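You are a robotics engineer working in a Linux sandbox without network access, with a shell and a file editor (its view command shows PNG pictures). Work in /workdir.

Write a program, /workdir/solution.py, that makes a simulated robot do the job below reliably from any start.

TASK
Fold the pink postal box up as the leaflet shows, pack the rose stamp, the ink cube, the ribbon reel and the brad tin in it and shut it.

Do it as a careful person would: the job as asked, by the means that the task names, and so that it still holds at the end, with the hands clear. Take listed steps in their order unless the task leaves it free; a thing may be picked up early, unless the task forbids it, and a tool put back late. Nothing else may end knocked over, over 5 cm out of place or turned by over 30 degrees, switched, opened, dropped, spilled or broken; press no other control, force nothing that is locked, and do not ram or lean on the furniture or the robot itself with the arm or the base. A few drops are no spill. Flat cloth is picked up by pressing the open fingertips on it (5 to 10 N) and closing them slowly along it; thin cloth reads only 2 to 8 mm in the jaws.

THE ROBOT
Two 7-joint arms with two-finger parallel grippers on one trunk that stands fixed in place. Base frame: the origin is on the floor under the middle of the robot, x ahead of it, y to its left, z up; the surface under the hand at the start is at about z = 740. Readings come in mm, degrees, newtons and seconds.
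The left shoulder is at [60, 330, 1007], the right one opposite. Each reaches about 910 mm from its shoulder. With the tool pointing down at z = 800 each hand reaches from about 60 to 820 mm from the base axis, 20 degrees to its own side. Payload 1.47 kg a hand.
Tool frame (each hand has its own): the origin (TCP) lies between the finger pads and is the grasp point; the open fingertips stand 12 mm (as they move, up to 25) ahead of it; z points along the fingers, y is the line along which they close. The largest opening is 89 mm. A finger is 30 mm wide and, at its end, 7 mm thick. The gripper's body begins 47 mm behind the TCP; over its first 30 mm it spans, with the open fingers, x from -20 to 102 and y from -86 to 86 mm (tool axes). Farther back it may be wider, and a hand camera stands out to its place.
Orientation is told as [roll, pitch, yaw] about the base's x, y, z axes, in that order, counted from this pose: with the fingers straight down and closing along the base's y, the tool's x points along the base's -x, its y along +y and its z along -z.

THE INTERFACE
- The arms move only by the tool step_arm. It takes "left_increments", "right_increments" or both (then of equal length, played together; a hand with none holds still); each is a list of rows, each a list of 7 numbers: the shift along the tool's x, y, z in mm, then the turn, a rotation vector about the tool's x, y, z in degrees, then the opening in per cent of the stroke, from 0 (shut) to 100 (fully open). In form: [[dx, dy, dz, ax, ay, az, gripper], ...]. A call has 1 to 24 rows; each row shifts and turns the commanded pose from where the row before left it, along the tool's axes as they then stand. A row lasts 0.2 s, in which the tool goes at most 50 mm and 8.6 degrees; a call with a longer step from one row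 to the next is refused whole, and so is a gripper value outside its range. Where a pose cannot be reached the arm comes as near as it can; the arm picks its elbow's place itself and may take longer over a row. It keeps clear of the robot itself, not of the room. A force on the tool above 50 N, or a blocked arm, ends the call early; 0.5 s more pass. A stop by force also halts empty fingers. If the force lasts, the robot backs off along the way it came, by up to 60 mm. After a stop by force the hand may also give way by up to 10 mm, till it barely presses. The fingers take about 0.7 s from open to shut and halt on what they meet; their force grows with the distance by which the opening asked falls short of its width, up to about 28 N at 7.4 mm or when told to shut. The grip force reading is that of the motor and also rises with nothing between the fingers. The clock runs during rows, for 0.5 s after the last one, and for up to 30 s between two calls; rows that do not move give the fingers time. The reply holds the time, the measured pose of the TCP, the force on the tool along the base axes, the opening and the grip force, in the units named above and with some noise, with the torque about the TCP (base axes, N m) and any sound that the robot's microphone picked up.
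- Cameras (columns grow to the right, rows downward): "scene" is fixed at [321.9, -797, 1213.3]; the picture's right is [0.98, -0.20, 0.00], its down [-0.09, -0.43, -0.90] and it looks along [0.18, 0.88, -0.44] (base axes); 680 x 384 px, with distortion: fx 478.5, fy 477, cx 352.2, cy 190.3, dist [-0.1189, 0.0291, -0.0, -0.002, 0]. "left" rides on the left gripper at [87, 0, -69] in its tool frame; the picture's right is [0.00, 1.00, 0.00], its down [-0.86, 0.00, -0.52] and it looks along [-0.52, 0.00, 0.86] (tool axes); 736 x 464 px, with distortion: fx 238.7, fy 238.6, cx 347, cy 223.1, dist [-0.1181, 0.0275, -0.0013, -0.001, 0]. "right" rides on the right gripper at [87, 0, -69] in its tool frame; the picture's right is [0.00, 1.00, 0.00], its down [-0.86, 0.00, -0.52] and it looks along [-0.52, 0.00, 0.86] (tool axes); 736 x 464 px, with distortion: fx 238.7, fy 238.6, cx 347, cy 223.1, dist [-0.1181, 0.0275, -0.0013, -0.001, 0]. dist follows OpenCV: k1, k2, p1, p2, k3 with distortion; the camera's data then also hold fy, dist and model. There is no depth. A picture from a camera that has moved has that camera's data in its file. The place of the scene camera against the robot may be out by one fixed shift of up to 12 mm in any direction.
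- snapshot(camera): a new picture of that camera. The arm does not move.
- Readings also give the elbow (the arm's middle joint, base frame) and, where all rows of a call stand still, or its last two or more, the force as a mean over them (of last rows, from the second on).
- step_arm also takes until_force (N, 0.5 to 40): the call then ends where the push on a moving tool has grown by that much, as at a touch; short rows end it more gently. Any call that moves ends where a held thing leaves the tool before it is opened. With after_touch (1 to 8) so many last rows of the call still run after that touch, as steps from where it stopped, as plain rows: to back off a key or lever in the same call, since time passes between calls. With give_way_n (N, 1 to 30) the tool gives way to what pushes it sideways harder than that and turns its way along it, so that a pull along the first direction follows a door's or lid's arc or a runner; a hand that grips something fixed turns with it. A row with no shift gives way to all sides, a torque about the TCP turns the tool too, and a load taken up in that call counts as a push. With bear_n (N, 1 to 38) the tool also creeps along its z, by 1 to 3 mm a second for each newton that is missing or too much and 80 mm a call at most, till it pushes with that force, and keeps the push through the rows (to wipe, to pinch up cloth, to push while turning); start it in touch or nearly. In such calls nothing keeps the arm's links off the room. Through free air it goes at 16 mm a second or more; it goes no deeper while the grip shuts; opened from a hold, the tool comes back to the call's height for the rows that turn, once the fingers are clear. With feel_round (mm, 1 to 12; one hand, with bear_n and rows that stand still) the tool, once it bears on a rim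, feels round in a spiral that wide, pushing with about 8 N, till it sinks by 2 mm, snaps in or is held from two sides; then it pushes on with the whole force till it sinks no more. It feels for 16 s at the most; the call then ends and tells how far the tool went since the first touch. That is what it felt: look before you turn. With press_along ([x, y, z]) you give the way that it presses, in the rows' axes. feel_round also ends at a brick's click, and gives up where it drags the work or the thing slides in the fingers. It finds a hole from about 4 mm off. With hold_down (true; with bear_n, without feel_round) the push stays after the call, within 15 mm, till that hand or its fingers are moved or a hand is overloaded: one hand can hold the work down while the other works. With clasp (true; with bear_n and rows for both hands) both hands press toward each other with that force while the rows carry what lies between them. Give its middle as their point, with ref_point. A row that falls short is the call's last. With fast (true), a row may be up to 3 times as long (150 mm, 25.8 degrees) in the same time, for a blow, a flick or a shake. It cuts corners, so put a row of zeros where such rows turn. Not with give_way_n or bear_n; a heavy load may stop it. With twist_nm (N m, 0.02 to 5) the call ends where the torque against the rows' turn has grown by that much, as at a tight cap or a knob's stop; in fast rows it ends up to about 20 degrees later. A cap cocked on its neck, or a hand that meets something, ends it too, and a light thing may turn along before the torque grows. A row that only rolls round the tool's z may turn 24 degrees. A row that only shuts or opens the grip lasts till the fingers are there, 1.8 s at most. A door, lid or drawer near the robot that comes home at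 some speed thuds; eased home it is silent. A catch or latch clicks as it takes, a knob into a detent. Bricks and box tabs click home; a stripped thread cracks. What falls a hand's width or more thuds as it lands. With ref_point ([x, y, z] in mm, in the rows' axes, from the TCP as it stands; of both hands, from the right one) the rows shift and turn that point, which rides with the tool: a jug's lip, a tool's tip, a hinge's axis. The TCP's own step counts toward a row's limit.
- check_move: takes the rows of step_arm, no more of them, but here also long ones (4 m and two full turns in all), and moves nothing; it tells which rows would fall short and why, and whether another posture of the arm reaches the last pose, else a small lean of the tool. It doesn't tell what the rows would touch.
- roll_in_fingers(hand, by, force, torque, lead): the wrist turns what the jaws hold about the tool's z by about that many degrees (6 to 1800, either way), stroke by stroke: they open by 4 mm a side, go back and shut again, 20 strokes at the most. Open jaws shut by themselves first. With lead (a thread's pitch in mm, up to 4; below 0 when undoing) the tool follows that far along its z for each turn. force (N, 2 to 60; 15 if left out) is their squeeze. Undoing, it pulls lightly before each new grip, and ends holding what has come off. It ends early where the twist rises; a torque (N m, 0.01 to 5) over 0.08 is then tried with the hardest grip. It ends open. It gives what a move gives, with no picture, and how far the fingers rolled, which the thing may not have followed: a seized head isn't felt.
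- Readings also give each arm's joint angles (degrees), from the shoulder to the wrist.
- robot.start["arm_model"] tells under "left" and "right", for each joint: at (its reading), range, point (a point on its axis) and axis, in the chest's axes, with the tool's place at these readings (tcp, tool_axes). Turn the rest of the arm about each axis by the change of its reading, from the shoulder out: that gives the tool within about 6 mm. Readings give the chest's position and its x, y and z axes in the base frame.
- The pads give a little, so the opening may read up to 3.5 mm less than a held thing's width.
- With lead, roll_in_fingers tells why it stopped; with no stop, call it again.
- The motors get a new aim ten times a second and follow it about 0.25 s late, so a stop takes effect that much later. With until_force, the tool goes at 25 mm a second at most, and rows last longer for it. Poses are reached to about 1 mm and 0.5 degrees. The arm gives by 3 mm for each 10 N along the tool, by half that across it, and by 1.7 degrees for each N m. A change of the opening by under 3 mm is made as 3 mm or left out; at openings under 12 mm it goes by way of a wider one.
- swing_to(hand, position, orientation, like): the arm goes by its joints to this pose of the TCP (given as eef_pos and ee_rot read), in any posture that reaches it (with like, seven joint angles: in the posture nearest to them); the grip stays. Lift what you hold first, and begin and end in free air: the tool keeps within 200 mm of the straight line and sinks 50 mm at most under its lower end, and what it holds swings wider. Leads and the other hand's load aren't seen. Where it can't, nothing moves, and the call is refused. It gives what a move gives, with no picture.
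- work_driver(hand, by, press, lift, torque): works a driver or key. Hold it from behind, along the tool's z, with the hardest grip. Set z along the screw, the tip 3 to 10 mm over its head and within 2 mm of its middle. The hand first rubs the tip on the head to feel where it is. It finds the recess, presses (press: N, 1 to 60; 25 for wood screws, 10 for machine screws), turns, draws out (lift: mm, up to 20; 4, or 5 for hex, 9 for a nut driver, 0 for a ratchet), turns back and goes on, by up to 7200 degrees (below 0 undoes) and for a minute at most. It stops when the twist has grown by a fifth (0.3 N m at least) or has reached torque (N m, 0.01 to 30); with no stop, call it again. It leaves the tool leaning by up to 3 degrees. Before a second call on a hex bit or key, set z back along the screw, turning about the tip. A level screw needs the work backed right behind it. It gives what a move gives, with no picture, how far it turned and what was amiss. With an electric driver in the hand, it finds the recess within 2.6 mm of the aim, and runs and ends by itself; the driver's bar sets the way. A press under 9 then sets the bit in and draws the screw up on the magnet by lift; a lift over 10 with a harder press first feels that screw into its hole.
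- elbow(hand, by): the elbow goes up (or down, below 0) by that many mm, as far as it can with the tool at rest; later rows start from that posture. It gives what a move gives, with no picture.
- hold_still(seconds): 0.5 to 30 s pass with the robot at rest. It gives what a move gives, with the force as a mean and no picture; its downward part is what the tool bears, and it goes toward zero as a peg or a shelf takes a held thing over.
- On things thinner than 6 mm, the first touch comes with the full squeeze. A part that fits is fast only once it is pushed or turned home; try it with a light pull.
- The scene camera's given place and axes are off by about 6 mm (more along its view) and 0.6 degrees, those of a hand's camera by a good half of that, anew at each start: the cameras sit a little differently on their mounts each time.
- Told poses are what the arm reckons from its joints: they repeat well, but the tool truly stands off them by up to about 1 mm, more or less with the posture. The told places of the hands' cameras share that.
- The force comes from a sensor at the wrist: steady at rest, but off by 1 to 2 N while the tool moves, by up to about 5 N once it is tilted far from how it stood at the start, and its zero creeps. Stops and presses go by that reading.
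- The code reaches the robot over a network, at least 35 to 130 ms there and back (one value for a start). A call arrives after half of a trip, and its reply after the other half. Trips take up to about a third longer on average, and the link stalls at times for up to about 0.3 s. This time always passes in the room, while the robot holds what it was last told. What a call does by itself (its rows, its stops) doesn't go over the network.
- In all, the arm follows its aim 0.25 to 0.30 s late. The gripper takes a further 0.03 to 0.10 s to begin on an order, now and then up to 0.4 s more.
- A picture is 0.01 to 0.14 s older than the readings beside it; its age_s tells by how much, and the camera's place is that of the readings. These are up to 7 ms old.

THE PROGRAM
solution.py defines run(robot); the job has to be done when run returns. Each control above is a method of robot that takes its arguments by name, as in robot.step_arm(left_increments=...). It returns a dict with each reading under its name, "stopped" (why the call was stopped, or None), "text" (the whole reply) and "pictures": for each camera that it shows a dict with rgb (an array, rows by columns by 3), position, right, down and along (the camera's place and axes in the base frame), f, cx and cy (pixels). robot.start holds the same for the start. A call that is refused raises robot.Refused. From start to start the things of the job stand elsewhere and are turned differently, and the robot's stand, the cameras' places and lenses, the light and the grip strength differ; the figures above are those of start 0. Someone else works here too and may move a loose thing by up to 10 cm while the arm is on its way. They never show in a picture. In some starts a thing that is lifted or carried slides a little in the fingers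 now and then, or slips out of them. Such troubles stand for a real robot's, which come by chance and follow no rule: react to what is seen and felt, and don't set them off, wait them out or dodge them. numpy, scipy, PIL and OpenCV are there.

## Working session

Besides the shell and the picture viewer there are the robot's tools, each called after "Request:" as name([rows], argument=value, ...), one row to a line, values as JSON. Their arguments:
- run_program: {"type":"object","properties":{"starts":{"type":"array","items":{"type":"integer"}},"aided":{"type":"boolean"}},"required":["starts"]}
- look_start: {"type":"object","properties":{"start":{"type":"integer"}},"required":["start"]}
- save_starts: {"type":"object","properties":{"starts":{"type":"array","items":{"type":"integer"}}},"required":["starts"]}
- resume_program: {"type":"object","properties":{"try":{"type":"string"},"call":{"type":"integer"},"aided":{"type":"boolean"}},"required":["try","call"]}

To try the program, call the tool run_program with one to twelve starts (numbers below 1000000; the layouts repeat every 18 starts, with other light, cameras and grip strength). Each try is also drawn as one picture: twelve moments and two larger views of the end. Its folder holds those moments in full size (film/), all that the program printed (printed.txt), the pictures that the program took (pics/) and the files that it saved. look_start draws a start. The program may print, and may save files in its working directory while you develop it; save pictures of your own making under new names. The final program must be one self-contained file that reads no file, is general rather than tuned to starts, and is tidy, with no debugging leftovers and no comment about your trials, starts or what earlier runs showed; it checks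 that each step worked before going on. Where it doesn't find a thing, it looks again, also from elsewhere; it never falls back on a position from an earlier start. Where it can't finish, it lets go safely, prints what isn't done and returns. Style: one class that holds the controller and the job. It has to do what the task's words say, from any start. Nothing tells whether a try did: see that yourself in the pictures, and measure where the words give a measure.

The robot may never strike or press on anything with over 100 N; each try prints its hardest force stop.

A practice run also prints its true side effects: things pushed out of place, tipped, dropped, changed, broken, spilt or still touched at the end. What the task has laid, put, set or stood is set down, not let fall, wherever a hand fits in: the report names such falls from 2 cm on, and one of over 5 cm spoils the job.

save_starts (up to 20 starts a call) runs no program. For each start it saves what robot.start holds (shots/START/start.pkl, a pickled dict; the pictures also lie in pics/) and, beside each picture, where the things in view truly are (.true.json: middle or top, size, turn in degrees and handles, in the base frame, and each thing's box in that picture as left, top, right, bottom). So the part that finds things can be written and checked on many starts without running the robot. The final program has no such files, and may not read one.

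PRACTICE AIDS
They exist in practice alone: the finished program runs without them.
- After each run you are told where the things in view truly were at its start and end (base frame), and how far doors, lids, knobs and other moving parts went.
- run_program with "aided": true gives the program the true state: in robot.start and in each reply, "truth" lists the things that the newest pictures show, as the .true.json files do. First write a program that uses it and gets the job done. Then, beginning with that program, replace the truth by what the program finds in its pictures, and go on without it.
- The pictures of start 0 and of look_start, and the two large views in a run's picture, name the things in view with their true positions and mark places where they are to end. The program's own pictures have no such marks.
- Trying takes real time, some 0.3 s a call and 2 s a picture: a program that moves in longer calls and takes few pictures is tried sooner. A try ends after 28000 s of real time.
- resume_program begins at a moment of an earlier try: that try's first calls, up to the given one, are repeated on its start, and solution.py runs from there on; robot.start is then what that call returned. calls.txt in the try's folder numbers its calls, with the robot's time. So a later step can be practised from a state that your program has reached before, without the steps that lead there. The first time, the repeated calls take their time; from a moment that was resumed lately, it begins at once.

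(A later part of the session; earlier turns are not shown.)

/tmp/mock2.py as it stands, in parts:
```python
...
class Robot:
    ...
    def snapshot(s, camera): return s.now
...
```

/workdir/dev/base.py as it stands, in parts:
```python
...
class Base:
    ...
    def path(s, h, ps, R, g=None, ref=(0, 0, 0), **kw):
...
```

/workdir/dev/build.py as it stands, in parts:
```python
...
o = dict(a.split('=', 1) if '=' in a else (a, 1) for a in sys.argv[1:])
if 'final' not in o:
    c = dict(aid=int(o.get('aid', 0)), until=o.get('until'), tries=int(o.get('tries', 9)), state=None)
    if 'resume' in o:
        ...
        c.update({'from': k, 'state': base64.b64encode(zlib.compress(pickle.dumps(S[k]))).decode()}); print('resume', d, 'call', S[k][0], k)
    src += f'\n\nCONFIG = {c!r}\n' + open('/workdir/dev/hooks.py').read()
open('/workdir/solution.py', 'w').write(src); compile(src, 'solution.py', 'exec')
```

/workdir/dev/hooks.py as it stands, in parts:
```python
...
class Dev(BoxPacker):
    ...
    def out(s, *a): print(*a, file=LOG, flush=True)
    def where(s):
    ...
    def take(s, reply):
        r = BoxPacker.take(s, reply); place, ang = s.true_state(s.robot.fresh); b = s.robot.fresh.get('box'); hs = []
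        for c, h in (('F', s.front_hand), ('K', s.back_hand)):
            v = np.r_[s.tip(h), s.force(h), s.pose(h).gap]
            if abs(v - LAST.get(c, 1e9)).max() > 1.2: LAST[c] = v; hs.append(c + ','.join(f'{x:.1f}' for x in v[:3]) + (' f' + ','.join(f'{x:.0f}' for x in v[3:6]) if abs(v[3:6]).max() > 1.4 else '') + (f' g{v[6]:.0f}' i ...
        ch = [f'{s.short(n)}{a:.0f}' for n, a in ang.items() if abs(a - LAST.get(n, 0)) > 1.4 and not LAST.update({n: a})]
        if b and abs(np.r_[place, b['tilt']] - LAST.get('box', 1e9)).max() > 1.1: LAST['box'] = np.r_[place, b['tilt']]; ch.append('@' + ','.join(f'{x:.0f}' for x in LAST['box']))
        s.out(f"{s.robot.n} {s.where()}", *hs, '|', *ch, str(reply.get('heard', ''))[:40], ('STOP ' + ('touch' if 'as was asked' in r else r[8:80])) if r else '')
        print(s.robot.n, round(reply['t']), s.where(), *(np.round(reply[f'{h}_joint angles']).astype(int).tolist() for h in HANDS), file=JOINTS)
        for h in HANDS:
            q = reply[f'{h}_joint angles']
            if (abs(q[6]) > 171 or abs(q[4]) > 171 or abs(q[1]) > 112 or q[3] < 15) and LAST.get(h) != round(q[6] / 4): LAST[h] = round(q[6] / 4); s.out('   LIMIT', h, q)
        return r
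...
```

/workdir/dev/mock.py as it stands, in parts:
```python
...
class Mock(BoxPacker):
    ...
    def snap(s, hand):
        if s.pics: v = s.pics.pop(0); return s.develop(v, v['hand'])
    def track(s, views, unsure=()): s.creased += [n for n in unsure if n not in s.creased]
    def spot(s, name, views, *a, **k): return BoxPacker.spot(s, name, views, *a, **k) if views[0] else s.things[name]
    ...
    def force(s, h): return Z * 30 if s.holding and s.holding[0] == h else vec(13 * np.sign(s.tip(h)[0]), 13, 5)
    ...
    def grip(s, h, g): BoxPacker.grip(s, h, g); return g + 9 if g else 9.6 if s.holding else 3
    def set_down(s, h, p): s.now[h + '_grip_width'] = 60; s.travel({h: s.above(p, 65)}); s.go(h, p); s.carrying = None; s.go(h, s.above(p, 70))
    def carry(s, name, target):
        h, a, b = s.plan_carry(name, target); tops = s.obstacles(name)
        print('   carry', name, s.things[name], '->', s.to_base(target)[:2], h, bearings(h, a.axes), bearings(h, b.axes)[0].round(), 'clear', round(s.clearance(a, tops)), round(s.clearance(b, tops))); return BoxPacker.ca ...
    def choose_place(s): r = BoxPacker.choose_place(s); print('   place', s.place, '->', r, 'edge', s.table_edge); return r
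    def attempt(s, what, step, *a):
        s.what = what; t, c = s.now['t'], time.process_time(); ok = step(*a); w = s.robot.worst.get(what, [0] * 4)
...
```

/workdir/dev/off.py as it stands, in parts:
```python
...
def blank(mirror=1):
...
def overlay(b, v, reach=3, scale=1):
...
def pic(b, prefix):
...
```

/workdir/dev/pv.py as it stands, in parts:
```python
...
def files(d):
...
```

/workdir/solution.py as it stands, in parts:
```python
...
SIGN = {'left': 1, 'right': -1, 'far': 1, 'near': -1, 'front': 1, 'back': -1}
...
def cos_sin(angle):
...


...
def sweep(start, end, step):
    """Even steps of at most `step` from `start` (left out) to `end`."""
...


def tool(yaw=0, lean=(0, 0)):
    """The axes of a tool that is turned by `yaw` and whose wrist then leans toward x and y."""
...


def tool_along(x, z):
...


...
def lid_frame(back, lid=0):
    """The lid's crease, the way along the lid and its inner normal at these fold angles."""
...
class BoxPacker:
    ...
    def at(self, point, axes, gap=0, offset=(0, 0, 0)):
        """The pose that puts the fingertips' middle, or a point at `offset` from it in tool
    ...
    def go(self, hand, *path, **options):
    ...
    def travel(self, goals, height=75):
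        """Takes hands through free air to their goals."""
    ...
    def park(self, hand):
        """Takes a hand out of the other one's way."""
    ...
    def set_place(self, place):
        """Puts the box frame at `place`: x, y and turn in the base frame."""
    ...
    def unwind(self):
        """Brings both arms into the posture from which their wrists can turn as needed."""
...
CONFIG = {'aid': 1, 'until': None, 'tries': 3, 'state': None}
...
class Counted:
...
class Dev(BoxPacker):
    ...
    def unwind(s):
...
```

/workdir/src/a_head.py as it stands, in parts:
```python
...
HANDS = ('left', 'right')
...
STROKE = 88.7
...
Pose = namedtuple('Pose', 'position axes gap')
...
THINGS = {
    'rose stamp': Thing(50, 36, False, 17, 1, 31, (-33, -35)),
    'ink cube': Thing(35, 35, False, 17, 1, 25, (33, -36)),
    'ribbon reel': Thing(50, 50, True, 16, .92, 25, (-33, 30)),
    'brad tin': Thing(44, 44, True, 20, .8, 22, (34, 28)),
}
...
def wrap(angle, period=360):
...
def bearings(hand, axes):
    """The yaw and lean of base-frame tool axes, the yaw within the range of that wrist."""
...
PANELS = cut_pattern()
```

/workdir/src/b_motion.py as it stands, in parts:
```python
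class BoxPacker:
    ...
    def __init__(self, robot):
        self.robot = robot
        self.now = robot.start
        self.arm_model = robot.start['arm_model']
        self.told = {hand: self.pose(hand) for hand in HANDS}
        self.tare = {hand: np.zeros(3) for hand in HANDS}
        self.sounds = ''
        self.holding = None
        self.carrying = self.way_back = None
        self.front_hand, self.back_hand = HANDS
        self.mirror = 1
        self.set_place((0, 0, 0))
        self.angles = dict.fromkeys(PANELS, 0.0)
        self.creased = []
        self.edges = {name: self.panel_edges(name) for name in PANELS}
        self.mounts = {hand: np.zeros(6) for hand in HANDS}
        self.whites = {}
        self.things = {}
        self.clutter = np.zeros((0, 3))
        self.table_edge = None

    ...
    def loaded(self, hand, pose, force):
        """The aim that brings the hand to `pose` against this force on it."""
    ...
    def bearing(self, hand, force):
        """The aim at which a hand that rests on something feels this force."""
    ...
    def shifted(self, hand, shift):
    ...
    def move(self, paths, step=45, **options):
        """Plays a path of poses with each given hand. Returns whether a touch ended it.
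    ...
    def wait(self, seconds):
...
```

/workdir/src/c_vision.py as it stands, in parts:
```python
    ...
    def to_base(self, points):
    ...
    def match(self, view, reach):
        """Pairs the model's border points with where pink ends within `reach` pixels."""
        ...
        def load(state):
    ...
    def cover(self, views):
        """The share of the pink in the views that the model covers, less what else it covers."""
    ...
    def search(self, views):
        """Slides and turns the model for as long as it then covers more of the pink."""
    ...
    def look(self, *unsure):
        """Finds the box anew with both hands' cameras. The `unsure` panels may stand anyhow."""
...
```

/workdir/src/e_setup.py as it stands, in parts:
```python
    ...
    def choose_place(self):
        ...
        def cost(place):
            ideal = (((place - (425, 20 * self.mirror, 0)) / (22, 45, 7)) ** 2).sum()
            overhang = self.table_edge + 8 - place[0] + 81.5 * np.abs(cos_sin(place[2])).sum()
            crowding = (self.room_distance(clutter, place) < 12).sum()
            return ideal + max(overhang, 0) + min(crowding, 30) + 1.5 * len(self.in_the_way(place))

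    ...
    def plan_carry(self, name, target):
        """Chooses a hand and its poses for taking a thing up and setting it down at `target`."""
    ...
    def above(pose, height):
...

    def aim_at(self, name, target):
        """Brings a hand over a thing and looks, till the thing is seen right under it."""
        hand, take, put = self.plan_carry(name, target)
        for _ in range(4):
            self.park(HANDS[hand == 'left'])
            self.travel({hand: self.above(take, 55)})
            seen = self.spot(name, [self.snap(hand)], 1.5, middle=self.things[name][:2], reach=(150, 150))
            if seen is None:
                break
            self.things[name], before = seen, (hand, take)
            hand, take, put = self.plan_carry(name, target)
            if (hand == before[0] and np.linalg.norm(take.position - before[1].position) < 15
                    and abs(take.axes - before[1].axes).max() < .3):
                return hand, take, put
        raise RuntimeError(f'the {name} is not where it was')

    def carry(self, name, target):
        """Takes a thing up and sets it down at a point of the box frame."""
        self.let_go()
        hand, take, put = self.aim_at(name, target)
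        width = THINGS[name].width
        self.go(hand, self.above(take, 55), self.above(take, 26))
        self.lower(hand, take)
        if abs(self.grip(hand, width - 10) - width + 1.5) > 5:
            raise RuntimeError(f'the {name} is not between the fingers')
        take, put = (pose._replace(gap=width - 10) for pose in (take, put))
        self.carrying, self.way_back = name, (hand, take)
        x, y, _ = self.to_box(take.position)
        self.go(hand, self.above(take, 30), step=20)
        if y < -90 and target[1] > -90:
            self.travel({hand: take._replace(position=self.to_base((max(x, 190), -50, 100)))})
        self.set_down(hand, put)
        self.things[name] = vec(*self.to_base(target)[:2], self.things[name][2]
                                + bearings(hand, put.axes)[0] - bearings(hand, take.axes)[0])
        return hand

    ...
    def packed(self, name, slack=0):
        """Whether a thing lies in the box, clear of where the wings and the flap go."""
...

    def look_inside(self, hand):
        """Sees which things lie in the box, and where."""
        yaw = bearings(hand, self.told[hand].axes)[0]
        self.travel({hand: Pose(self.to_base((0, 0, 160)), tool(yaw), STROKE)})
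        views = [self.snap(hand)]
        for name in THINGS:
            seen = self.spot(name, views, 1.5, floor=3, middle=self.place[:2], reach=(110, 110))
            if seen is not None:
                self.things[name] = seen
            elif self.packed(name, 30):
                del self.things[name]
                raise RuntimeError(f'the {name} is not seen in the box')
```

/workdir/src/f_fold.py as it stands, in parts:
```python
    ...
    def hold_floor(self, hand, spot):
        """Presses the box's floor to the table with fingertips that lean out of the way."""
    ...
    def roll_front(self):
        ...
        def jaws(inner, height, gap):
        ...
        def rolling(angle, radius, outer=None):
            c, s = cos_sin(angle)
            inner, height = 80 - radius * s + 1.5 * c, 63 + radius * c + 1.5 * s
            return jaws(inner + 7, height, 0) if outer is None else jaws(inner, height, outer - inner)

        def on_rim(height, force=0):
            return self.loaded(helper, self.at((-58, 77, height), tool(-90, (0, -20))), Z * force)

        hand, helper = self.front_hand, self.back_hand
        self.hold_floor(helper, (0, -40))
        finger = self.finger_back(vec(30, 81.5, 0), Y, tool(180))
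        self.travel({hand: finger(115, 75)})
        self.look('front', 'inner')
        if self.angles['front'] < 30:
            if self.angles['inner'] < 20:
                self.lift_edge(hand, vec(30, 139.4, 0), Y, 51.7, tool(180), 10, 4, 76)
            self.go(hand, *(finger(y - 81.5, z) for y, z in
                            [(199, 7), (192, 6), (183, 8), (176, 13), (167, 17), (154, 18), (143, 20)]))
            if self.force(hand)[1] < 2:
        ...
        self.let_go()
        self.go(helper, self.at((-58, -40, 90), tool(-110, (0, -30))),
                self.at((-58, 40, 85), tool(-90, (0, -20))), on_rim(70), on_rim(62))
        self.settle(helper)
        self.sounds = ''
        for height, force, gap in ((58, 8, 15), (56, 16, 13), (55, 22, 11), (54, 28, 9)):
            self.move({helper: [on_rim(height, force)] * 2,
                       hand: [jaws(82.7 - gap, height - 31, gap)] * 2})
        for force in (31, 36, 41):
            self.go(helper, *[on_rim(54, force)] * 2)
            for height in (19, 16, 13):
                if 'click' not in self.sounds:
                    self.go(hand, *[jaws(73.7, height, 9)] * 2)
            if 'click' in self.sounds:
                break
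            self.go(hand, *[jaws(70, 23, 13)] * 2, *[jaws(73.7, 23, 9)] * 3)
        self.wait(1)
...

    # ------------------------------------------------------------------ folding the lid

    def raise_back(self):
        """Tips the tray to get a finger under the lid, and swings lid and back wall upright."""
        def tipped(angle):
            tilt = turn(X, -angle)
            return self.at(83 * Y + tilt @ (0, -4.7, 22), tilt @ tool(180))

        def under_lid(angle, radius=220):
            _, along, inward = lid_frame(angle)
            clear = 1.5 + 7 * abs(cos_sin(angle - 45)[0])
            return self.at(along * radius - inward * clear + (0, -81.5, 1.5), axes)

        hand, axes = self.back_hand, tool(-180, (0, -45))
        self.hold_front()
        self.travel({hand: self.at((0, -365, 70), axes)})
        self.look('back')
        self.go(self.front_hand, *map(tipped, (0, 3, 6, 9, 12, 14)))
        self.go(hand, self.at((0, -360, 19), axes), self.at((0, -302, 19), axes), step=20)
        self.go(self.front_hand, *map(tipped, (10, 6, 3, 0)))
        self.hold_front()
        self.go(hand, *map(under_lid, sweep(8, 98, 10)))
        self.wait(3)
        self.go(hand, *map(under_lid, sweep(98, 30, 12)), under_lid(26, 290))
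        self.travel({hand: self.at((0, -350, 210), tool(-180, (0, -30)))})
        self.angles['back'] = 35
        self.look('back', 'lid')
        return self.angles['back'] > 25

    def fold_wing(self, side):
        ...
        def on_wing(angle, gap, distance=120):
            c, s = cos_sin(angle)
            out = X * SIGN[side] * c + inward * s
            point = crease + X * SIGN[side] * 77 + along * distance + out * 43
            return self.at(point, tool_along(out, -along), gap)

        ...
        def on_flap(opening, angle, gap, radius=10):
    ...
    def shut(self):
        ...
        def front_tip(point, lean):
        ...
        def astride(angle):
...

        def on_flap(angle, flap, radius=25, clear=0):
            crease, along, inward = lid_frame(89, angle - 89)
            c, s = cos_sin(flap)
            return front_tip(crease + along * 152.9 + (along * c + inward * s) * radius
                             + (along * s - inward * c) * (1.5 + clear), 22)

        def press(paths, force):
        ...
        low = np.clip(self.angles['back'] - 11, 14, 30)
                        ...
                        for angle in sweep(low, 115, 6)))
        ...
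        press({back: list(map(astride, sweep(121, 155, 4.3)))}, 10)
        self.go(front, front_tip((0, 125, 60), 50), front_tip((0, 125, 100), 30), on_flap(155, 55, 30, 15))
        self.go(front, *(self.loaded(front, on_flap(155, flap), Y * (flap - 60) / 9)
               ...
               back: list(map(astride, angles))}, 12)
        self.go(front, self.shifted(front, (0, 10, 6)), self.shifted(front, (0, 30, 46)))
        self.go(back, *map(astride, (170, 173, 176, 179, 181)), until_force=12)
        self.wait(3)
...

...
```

```bash
cd /workdir
python3 - <<'E'
import re
for s in (17,2,9,3):
    L=[l for l in open(f'/workdir/runs/062_start{s}/log.txt') if l.startswith('  LOOK')]
    E=[[float(x) for x in re.search(r'err \[(.*?)\]',l)[1].split()] for l in L if 'err [' in l]
    import numpy as np; E=np.array(E); print(s,len(L),'mean',E.mean(0).round(1),'max',abs(E).max(0))
    for l in L:
        bad=[m for m in re.findall(r'(\w+?)(-?\d+)\(([-+]\d+)\)',l) if abs(int(m[2]))>5]
        e=[float(x) for x in re.search(r'err \[(.*?)\]',l)[1].split()]
        if bad or max(map(abs,e))>2.5: print('   ',l.split()[1],l.split()[3],e,' '.join(f'{a}{b}({c})' for a,b,c in bad))
E
python3 - <<'E'
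import sys; sys.path.insert(0,'/workdir/dev')
from pv import *
f=files('/workdir/runs/062_start2')[348]; im=cv2.imread(f)[:,:,::-1]
print(im[192,276:326:4].tolist(), im[-10,350])
E
```

```text
17 26 mean [-0.9 -1.   0.1] max [2.  4.1 0.8]
    32 0.95 [-0.1, -3.2, 0.3] 
    53 0.93 [0.8, -4.1, -0.1] Nfe-24(+9)
    101 0.92 [-1.1, -1.3, 0.3] F-6(-6)
    122 0.94 [-1.2, -1.0, -0.2] Ffe-24(-24)
    126 0.92 [-2.0, -1.1, -0.0] Ffe-9(-9)
    146 0.93 [-0.8, -1.1, -0.3] Fbe-31(+9) Ffe-27(+13)
    182 0.95 [-1.0, 0.8, -0.2] Nbe95(+6) Fbe83(-6)
    240 0.97 [-0.9, -0.3, 0.2] iw87(-12)
    252 0.97 [-1.3, -2.9, 0.2] 
    330 0.76 [-0.8, 0.2, 0.6] iw97(-7)
    360 0.76 [-1.7, -0.5, 0.8] Nfe82(-8) iw97(-8)
2 28 mean [ 0.5 -0.7  0.1] max [1.7 2.2 0.6]
    52 0.93 [0.0, 0.5, -0.6] Nbe-23(+8)
    106 0.94 [0.4, -0.3, -0.0] Fbe-30(+9)
    142 0.94 [-0.3, -0.3, -0.0] Nbe100(+10) Ffe99(+7)
    367 0.91 [1.2, -1.1, 0.2] Nfe83(-7) F97(+6)
    382 0.93 [0.8, -1.1, -0.1] bw74(-12) lid85(+7)
    434 0.72 [1.0, -0.1, -0.4] Fbe84(-6)
9 26 mean [-0.4 -0.1 -0. ] max [1.4 1.7 0.5]
    52 0.95 [0.2, 0.2, 0.1] Nfe-24(+8)
    137 0.94 [-0.5, 0.2, -0.2] Fbe-29(+9) Ffe-32(+7)
    173 0.93 [-1.3, -0.0, -0.3] Nbe100(+9)
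    299 0.95 [-0.7, -1.2, -0.3] fl27(-38)
    391 0.92 [0.1, -0.7, -0.2] fw83(-7)
    406 0.82 [-1.0, -0.6, 0.4] fl103(+43)
3 25 mean [-0.2 -1.7  0. ] max [1.5 2.8 0.5]
    52 0.95 [0.9, -1.6, 0.0] Nbe-24(+9)
    113 0.91 [0.8, -2.7, 0.2] 
    131 0.93 [0.0, -0.6, -0.2] Fbe-30(+9) Ffe-33(+7)
    167 0.94 [0.1, -1.5, -0.0] Nbe104(+12) F85(-7)
    222 0.97 [-0.4, -1.8, -0.1] iw87(-7)
    300 0.95 [-0.9, -2.8, 0.0] 
    314 0.94 [-0.4, -2.7, 0.1] 
    395 0.86 [0.5, -1.6, 0.4] fw82(-8)
[[200, 197, 201], [232, 229, 235], [242, 239, 244], [249, 246, 249], [250, 248, 248], [247, 245, 244], [244, 241, 244], [221, 217, 228], [200, 191, 210], [180, 170, 193], [167, 156, 182], [151, 139, 168], [158, 151, 161]] [111 109 106]
```

```bash
cd /workdir; python3 dev/build.py aid=1; cat >> solution.py <<'E'

def run(robot):
    global LOG, LOOKS, STATES, LAST, JOINTS
    LOG, LOOKS, STATES, LAST, JOINTS = open('log.txt', 'w'), [], {}, {}, open('joints.txt', 'w', buffering=1)
    r = Counted(robot); s = Dev(r); s.unwind(); s.park('left'); hand = 'right'
    for place in ((435, 20, 0), (415, 60, 0), (415, 0, 0), (435, 70, -6), (420, 20, 6), (400, 30, 0)):
        s.set_place(place); crease, along, inward = lid_frame(35, 0); res = []
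        def on_wing(side, angle, distance=120):
            c, n = cos_sin(angle); out = X * SIGN[side] * c + inward * n
            return s.at(crease + X * SIGN[side] * 77 + along * distance + out * 43, tool_along(out * SIGN[side], -along), 0)
        def note(): q = s.now['right_joint angles']; res.append(f"{q[1]:.0f},{q[3]:.0f},{q[6]:.0f} e{s.now['right_elbow'][2]:.0f}")
        s.travel({hand: s.at((0, -330, 230), tool(-180, (0, -30)))})
        try:
            s.travel({hand: on_wing('near', 0, 230)}); note(); s.go(hand, on_wing('near', 0)); note()
            s.go(hand, *(on_wing('near', a) for a in sweep(0, 154, 8))); note()
            s.go(hand, *(on_wing('near', a) for a in sweep(154, 90, 8)), on_wing('near', 90, 235)); note()
        except RuntimeError as e: note(); res.append(str(e)[:60])
        print(place, ' | '.join(res))
E
```

```text
(no output)
```

Request:
run_program(starts=[17], aided=true)

```text
start 17: the program ran to its end; ended at 108 s after 48 calls; force stops 0; side effects: none; picture: runs/063_start17/film.png
truly, at the start (base frame, mm): pink postal box middle [414.0, 24.0, 741.0], turned -171.0 degrees; rose stamp middle [601.0, -68.0, 750.0], turned 28.0 degrees; pink postal box inside top [415.0, 23.0, 743.0], turned -171.0 degrees; ink cube middle [623.0, 87.0, 750.0], turned 8.0 degrees; ribbon reel middle [641.0, -158.0, 750.0], turned 55.0 degrees; brad tin middle [613.0, -347.0, 750.0], turned 116.0 degrees; pink postal box lid flap middle [464.0, -278.0, 741.0], turned to 0.0 degrees (shut 90.0, open 0.0); pink postal box lid middle [448.0, -182.0, 741.0], turned to 0.0 degrees (shut 90.0, open 0.0); pink postal box right lid wing middle [353.0, -201.0, 741.0], turned to 0.0 degrees (shut 90.0, open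 0.0); pink postal box front wall middle [397.0, 130.0, 741.0], turned to -0.0 degrees (shut 90.0, open 0.0); pink postal box wall top middle [393.0, 159.0, 741.0], turned to -0.0 degrees (shut 90.0, open 0.0); pink postal box inner wall middle [388.0, 187.0, 741.0], turned to -0.0 degrees (shut 90.0, open 0.0); pink postal box left lid wing middle [544.0, -170.0, 741.0], turned to 0.0 degrees (shut 90.0, open 0.0); pink postal box right front ear middle [292.0, 113.0, 741.0], turned to -0.0 degrees (shut 90.0, open 0.0); pink postal box back wall middle [432.0, -82.0, 741.0], turned to -0.0 degrees (shut 90.0, open 0.0); pink postal box left front ear middle [503.0, 148.0, 741.0], turned to -0.0 degrees (shut 90.0, open 0.0)
truly, at the end (base frame, mm): pink postal box middle [414.0, 24.0, 741.0], turned -171.0 degrees; rose stamp middle [601.0, -68.0, 750.0], turned 28.0 degrees; pink postal box inside top [415.0, 23.0, 743.0], turned -171.0 degrees; ink cube middle [623.0, 87.0, 750.0], turned 8.0 degrees; ribbon reel middle [641.0, -158.0, 750.0], turned 55.0 degrees; brad tin middle [613.0, -347.0, 750.0], turned 116.0 degrees; pink postal box right lid wing middle [353.0, -201.0, 741.0], turned to 0.0 degrees (shut 90.0, open 0.0); pink postal box lid flap middle [464.0, -278.0, 741.0], turned to 0.0 degrees (shut 90.0, open 0.0); pink postal box lid middle [448.0, -182.0, 741.0], turned to 0.0 degrees (shut 90.0, open 0.0); feed table middle [454.0, 380.0, 765.0], turned -90.0 degrees; pink postal box right back ear middle [326.0, -98.0, 741.0], turned to 0.0 degrees (shut 90.0, open 0.0); crank middle [349.0, 415.0, 750.0], turned 0.0 degrees; feed table middle [454.0, 510.0, 765.0], turned -90.0 degrees; pink postal box back wall middle [432.0, -82.0, 741.0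], turned to -0.0 degrees (shut 90.0, open 0.0); thumb nut middle [339.0, 550.0, 747.0], turned -90.0 degrees; pink postal box left lid wing middle [544.0, -170.0, 741.0], turned to 0.0 degrees (shut 90.0, open 0.0)
truly, parts that move: pink postal box lid flap turns from 90 (shut) to 0 (open) degrees: 0 at the start, 0 to 0 on the way, 0 at the end; pink postal box lid turns from 90 (shut) to 0 (open) degrees: 0 at the start, 0 to 0 on the way, 0 at the end; pink postal box right lid wing turns from 90 (shut) to 0 (open) degrees: 0 at the start, 0 to 0 on the way, 0 at the end; pink postal box front wall turns from 90 (shut) to 0 (open) degrees: -0 at the start, -0 to -0 on the way, -0 at the end; pink postal box wall top turns from 90 (shut) to 0 (open) degrees: -0 at the start, -0 to -0 on the way, -0 at the end; pink postal box inner wall turns from 90 (shut) to 0 (open) degrees: -0 at the start, -0 to -0 on the way, -0 at the end; pink postal box left lid wing turns from 90 (shut) to 0 (open) degrees: 0 at the start, 0 to 0 on the way, 0 at the end; pink postal box right front ear turns from 90 (shut) to 0 (open) degrees: -0 at the start, -0 to -0 on the way, -0 at the end
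(435, 20, 0) -27,155,-42 e1285 | -20,165,-50 e1295 | -3,149,101 e1302 | -22,148,51 e1295
(415, 60, 0) -41,164,-30 e1250 | -32,171,-41 e1272 | -8,154,104 e1303 | -33,156,59 e1275
(415, 0, 0) -45,156,-27 e1229 | -42,169,-30 e1236 | -7,152,102 e1302 | -31,150,57 e1274
(435, 70, -6) -62,173,-9 e1167 | -52,180,-15 e1199 | -21,159,110 e1290 | -50,165,75 e1224
(420, 20, 6) -58,149,-12 e1171 | -54,161,-14 e1179 | -15,144,108 e1288 | -35,142,63 e1258
(400, 30, 0) -71,162,-3 e1115 | -63,174,-3 e1144 | -29,158,116 e1272 | -53,157,77 e1203
```

```bash
cd /workdir; cat > dev/ed.py <<'E'
A,B,C,D,E_,F,H=['/workdir/'+p for p in ('src/a_head.py','src/b_motion.py','src/c_vision.py','src/d_table.py','src/e_setup.py','src/f_fold.py','dev/hooks.py')]
def sub(path, old, new, n=1):
    s=open(path).read(); assert s.count(old)==n or n==0 and old in s, (path, old, s.count(old))
    open(path,'w').write(s.replace(old,new))
def between(path, a, b, new):
    s=open(path).read(); i=s.index(a); j=s.index(b,i) if b else len(s); open(path,'w').write(s[:i]+new+s[j:])
E
grep -c "tool_along(out, -along)" src/f_fold.py; python3 - <<'E'
import sys; sys.path.insert(0,'/workdir/dev')
from ed import *
sub(F,"tool_along(out, -along), gap)","tool_along(out * SIGN[side], -along), gap)")
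sub(E_,"(425, 20 * self.mirror, 0)) / (22, 45, 7)","(428, 10 * self.mirror, 2 * self.mirror)) / (22, 40, 6)")
between(F,"        for force in (31, 36, 41):","    # ------------------------------------------------------------------ folding the lid",'''        for force, gap in ((36, 9), (41, 9), (42, 7), (42, 5)):
            for height in (22, 18, 14):
                if 'click' not in self.sounds:
                    press_rim(force)
                    self.go(hand, *[jaws(73.7, height, gap)] * 2)
            if 'click' in self.sounds:
                break
            self.go(hand, *[jaws(70, 23, 14)] * 2, *[jaws(73.7, 23, gap)] * 3)
        clicked = 'click' in self.sounds
        if clicked:
            self.go(hand, *[jaws(69, 20, 18)] * 2)
            press_rim(36)
            self.wait(4)
        self.go(helper, on_rim(60), self.at((-58, 0, 110), tool(-90, (0, -20))))
        if clicked:
            self.travel({helper: self.at((0, -130, 170), tool(-135))})
            self.go(hand, *[jaws(62, 20, 32)] * 2, jaws(62, 90, 32))
            self.angles.update(front=90, rim=90, inner=90)
        else:
            self.angles.update(front=90, rim=18, inner=130)
            self.hold_floor(helper, (0, -40))
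            self.grip(hand, 70)
            self.go(hand, jaws(50, 120, 70))
            self.angles.update(front=50, inner=75)
        self.look('front')
        if clicked and self.angles['front'] > 75:
            self.angles.update(dict.fromkeys(self.loose, 90))
            self.loose, self.tray_made = [], True
        return self.tray_made

''')
sub(F,'''        hand, helper = self.front_hand, self.back_hand
        self.hold_floor(helper, (0, -40))
''','''        def press_rim(force):
            if abs(self.force(helper)[2] - force) > 3:
                self.go(helper, *[self.bearing(helper, Z * force)] * 2)

        hand, helper = self.front_hand, self.back_hand
        self.hold_floor(helper, (0, -40))
''')
for p in (B,C,E_,F,H):
    s=open(p).read().replace('self.creased','self.loose').replace('s.creased','s.loose'); open(p,'w').write(s)
sub(B,"        self.loose = []\n","        self.loose = []\n        self.tray_made = False\n")
sub(E_,"'back' not in self.loose","not self.tray_made")
between(F,"        self.go(front, front_tip((0, 125, 60), 50)","        self.go(front, self.shifted(front, (0, 10, 6))",'''        self.go(front, front_tip((0, 125, 60), 50), front_tip((0, 135, 120), 30))
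        self.angles.update(back=89, lid=62, flap=68)
        self.look('lid')
        reached = np.clip(self.angles['back'] + self.angles['lid'], 130, 165)
        self.move({front: [on_flap(reached, 55, 28, 15)], back: [astride(min(reached + 1, 157))]})
        self.go(front, *(self.loaded(front, on_flap(reached, flap), Y * (flap - 60) / 8)
                         for flap in (65, 75, 85, 93, 101)))
        angles = sweep(reached, 169, 3)
        press({front: [self.loaded(front, on_flap(angle, 101), Y * 5) for angle in angles],
               back: list(map(astride, angles))}, 14)
''')
sub(F,"def on_flap(angle, flap, radius=25, clear=0):","def on_flap(angle, flap, radius=21, clear=0):")
sub(F,"map(astride, (170, 173, 176, 179, 181))","map(astride, (172, 175, 178, 181))")
sub(F,'''        self.look('back', 'lid')
        return self.angles['back'] > 82 and self.angles['back'] + self.angles['lid'] > 173''','''        self.look('lid', 'back')
        return self.angles['back'] + self.angles['lid'] > 172''')
between(E_,"    def aim_at(","    def carry(",'''    def sight(self, hand, name, middle, floor=0, reach=150):
        """Looks for a thing near a spot from where the hand is and, as glare or the fingers
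        may hide it, then from higher up and to the sides."""
        start = self.told[hand]
        for shift in (0, 0, 0), (-70, 0, 90), (0, 90 * SIGN[hand], 90):
            if any(shift):
                self.travel({hand: start._replace(position=start.position + shift)})
            seen = self.spot(name, [self.snap(hand)], 1.5, floor, middle=middle[:2], reach=(reach, reach))
            if seen is not None:
                self.things[name] = seen
                return True
        return False

    def aim_at(self, name, target):
        """Brings a hand over a thing and looks, till the thing is seen right under it."""
        hand, take, put = self.plan_carry(name, target)
        for _ in range(4):
            self.park(HANDS[hand == 'left'])
            self.travel({hand: self.above(take, 55)})
            if not self.sight(hand, name, self.things[name], 3 * self.packed(name, 30)):
                break
            before = (hand, take)
            hand, take, put = self.plan_carry(name, target)
            if (hand == before[0] and np.linalg.norm(take.position - before[1].position) < 15
                    and abs(take.axes - before[1].axes).max() < .3):
                return hand, take, put
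        raise RuntimeError(f'the {name} is not where it was')

''')
sub(E_,"        self.go(hand, self.above(take, 55), self.above(take, 26))\n","        self.travel({hand: self.above(take, 55)})\n        self.go(hand, self.above(take, 26))\n")
between(E_,"    def look_inside(",None,'''    def look_inside(self, hand):
        """Sees where the things that should be in the box lie."""
        yaw = bearings(hand, self.told[hand].axes)[0]
        self.travel({hand: Pose(self.to_base((0, 0, 160)), tool(yaw), STROKE)})
        views = [self.snap(hand)]
        for name in [name for name in THINGS if self.packed(name, 30)]:
            seen = self.spot(name, views, 1.5, 3, middle=self.place[:2], reach=(110, 110))
            if seen is not None:
                self.things[name] = seen
            elif not self.sight(hand, name, self.place, 3, 110):
                del self.things[name]
                raise RuntimeError(f'the {name} is not seen in the box')
''')
sub(H,"""'@' + ','.join(f'{x:.0f}' for x in LAST['box']))""","""'@' + ','.join(f'{x:.0f}' for x in LAST['box']) + (f" z{b['centre'][2]:.0f}" if b['centre'][2] > 742 else ''))""")
sub(H,"np.r_[place, b['tilt']] - LAST.get('box', 1e9)).max() > 1.1: LAST['box'] = np.r_[place, b['tilt']]","np.r_[place, b['tilt'] or b['centre'][2] - 741] - LAST.get('box', 1e9)).max() > 1.1: LAST['box'] = np.r_[place, b['tilt'] or b['centre'][2] - 741]")
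sub(H,"        return r\n    def check_arrival","        if CONFIG['film'] and re.match(CONFIG['film'], s.where()): s.robot.snapshot(camera=s.front_hand)\n        return r\n    def check_arrival")
sub('/workdir/dev/build.py',"state=None)","state=None, film=o.get('film'))")
sub('/workdir/dev/mock.py',"s.creased += [n for n in unsure if n not in s.creased]","s.loose += [n for n in unsure if n not in s.loose]")
E
python3 dev/build.py final && python3 dev/mock.py 20 21 34 2>&1 | grep -v carry | cut -c1-150; python3 dev/build.py aid=1 tries=3 'film=shut|press:'
```

```text
1
   place [512.59  88.13 -48.97] -> [445.   0.   0.] edge 352.0
fold the near wing                     True  25s cpu  0.1 hands 99 table 77 strain [391. 230.] clutter 50
The box is folded, packed and shut.
20 249 calls 417 s
   place [470.29 -68.69   4.46] -> [415. -40.   4.] edge 252.0
draw the blank within reach            True  38s cpu  1.0 hands 66 table 20 strain [591.  71.] clutter 9
fold the near wing                     True  25s cpu  0.1 hands 99 table 77 strain [343. 221.] clutter 50
pack the rose stamp                    True  22s cpu  0.7 hands 99 table 63 strain [627.  71.] clutter 3
The box is folded, packed and shut.
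21 263 calls 428 s
   place [ 466.49 -191.66   23.42] -> [425.   0.   0.] edge 256.0
fold the near wing                     True  25s cpu  0.1 hands 99 table 77 strain [376. 231.] clutter 50
The box is folded, packed and shut.
34 261 calls 430 s
```

```bash
cd /workdir; cat > dev/tt.py <<'E'
"""tt.py RUN[,RUN] [show=START:CALL,...] : replays recorded looks with the present tracker"""
import sys, os; sys.path.insert(0, '/workdir/dev')
os.environ['OMP_NUM_THREADS'] = os.environ['OPENBLAS_NUM_THREADS'] = '1'
from off import *
from pv import files
from multiprocessing import Pool
def short(n): return {'front': 'fw', 'rim': 'wt', 'inner': 'iw', 'back': 'bw', 'lid': 'lid', 'flap': 'fl', 'near': 'N', 'far': 'F'}.get(n) or n[0].upper() + ''.join(w[0] for w in n.split()[1:])
TRAY = [n for n in PANELS if n in ('front', 'rim', 'inner', 'near', 'far') or 'ear' in n.split()]
def setup(d, L):
    b = blank(L['mirror']); b.mounts = dict(L['mounts']); b.whites = dict(L['whites']); b.angles = dict(L['angles']); b.loose = list(L['creased']); b.set_place(L['place'])
    if 'back' in b.loose + list(L['unsure']): b.loose = [n for n in b.loose if n not in TRAY]; b.angles.update(dict.fromkeys(TRAY, 90))
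    F = files(d); views = [pic(b, F[n][:-4]) for n, h in L['pics']]
    for v, p in zip(views, L.get('poses', [])): v['poses'] = p
    return b, views, [n for n in L['unsure'] if n not in TRAY or 'back' not in b.loose + list(L['unsure'])]
def one(a):
    d, L = a; b, views, unsure = setup(d, L); err = ''
    try: b.track(views, unsure)
    except RuntimeError as e: err = 'FAIL'
    if L['true_place'] is None: return None
    e = b.place - L['true_place']; e[2] = wrap(e[2])
    return d[-12:].split('_')[0][-2:] + ':' + d.split('start')[1], L['pics'][-1][0], L['where'].split(':')[0], e, {n: (b.angles[n], b.angles[n] - L['true_angles'][n], n in unsure) for n in b.loose if n in L['true_angles']}, b.cover(views), err
if __name__ == '__main__':
    jobs = [(d, L) for r in sys.argv[1].split(',') for d in sorted(glob.glob(f'/workdir/runs/{int(r):03d}_start*')) if os.path.exists(d + '/looks.pkl') for L in pickle.load(open(d + '/looks.pkl', 'rb'))]
    o = dict(a.split('=') for a in sys.argv[2:])
    if 'show' in o:
        ims = []
        for s in o['show'].split(','):
            st, n = s.split(':'); d, L = [(d, L) for d, L in jobs if d.endswith('start' + st) and L['pics'][-1][0] == int(n)][0]
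            b, views, unsure = setup(d, L)
            try: b.track(views, unsure)
            except RuntimeError: pass
            if 'true' in o: b.set_place(L['true_place']); b.angles.update(L['true_angles'])
            print(s, b.place - L['true_place'], {short(k): (round(b.angles[k]), round(v)) for k, v in L['true_angles'].items() if abs(b.angles[k] - v) > 3})
            ims.append(np.hstack([overlay(b, v) for v in views[:2]]))
        cv2.imwrite('/tmp/a.png', np.vstack(ims))
    else:
        if 'only' in o: jobs = [j for j in jobs if re.search(o['only'], j[1]['where'])]
        R = [r for r in Pool(2).map(one, jobs) if r]; E = np.array([r[3] for r in R]); print(len(R), 'mean', E.mean(0), 'sd', E.std(0), 'max', abs(E).max(0), 'min cover', round(min(r[5] for r in R), 2))
        A = {}
        for r in R:
            for n, (a, e, u) in r[4].items(): A.setdefault((short(n) if 'ear' not in n.split() else 'ear' + ('-' if a < 40 else '+')) + '*' * u, []).append(e)
        print(' '.join(f'{k} {np.mean(v):.1f}±{np.std(v):.1f}' for k, v in sorted(A.items())))
        lim = float(o.get('lim', 2.5)); k = 0
        for r in R:
            bad = [f'{short(n)}{a:.0f}({e:+.0f})' for n, (a, e, u) in r[4].items() if abs(e) > (12 if 'ear' in n.split() else 5)]
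            if (bad or abs(r[3]).max() > lim or r[6]) and (k := k + 1) < 30: print(r[0], r[1], r[2], r[3].round(1), round(r[5], 2), *bad, r[6])
E
time python3 dev/tt.py 62; python3 dev/tt.py 62 show=17:53,9:299
```

```text
105 mean [-0.24 -0.73  0.04] sd [0.82 0.94 0.26] max [2.23 4.1  0.72] min cover 0.72
F -0.5±1.3 F* -1.3±2.4 Fw 1.3±1.4 Fw* 0.3±2.2 N 0.2±0.6 N* 0.6±0.4 Nw 1.2±0.7 Nw* 0.9±0.0 bw 0.2±0.8 bw* -2.0±4.4 ear+ 0.4±2.9 ear+* 1.0±2.6 ear- -0.0±1.4 ear-* 4.1±8.1 fl 3.9±13.1 fl* -3.1±8.6 fw 0.3±0.5 fw* 0.5±0.6 iw -1.9±4.7 iw* -1.7±1.0 lid -1.1±1.5 lid* 0.2±2.5
62:17 32 fold_side [-0.1 -3.2  0.3] 0.95 
62:17 53 fold_side [ 0.8 -4.1 -0.1] 0.93 
62:17 101 fold_side [-1.1 -1.3  0.3] 0.92 F-6(-6) 
62:17 122 fold_side [-1.2 -1.  -0.2] 0.94 Ffe-24(-24) 
62:17 146 fold_side [-0.8 -1.1 -0.3] 0.93 Ffe-27(+13) 
62:17 240 roll_front [-0.9 -0.3  0.2] 0.97 iw87(-12) 
62:2 382 shut [ 0.8 -1.1 -0. ] 0.93 bw74(-12) lid85(+7) 
62:2 434 recheck [ 1.  -0.2 -0.4] 0.72 fl79(-11) 
62:3 113 fold_side [ 0.8 -2.7  0.2] 0.91 
62:3 167 fold_ear [ 0.1 -1.5 -0. ] 0.94 Nbe104(+12) F85(-7) 
62:3 222 roll_front [-0.4 -1.8 -0.1] 0.97 iw87(-7) 
62:9 299 fold_flap [-0.7 -1.3 -0.4] 0.95 fl28(-37) 
62:9 406 shut [-1.  -0.6  0.4] 0.83 fl101(+41) 
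17:53 [ 0.81 -4.1  -0.1 ] {'Nbe': (-36, -33), 'Nfe': (-24, -33)}
9:299 [-0.75 -1.28 -0.36] {'fl': (28, 65)}
real	0m51.370s
user	1m35.659s
sys	0m0.618s
```

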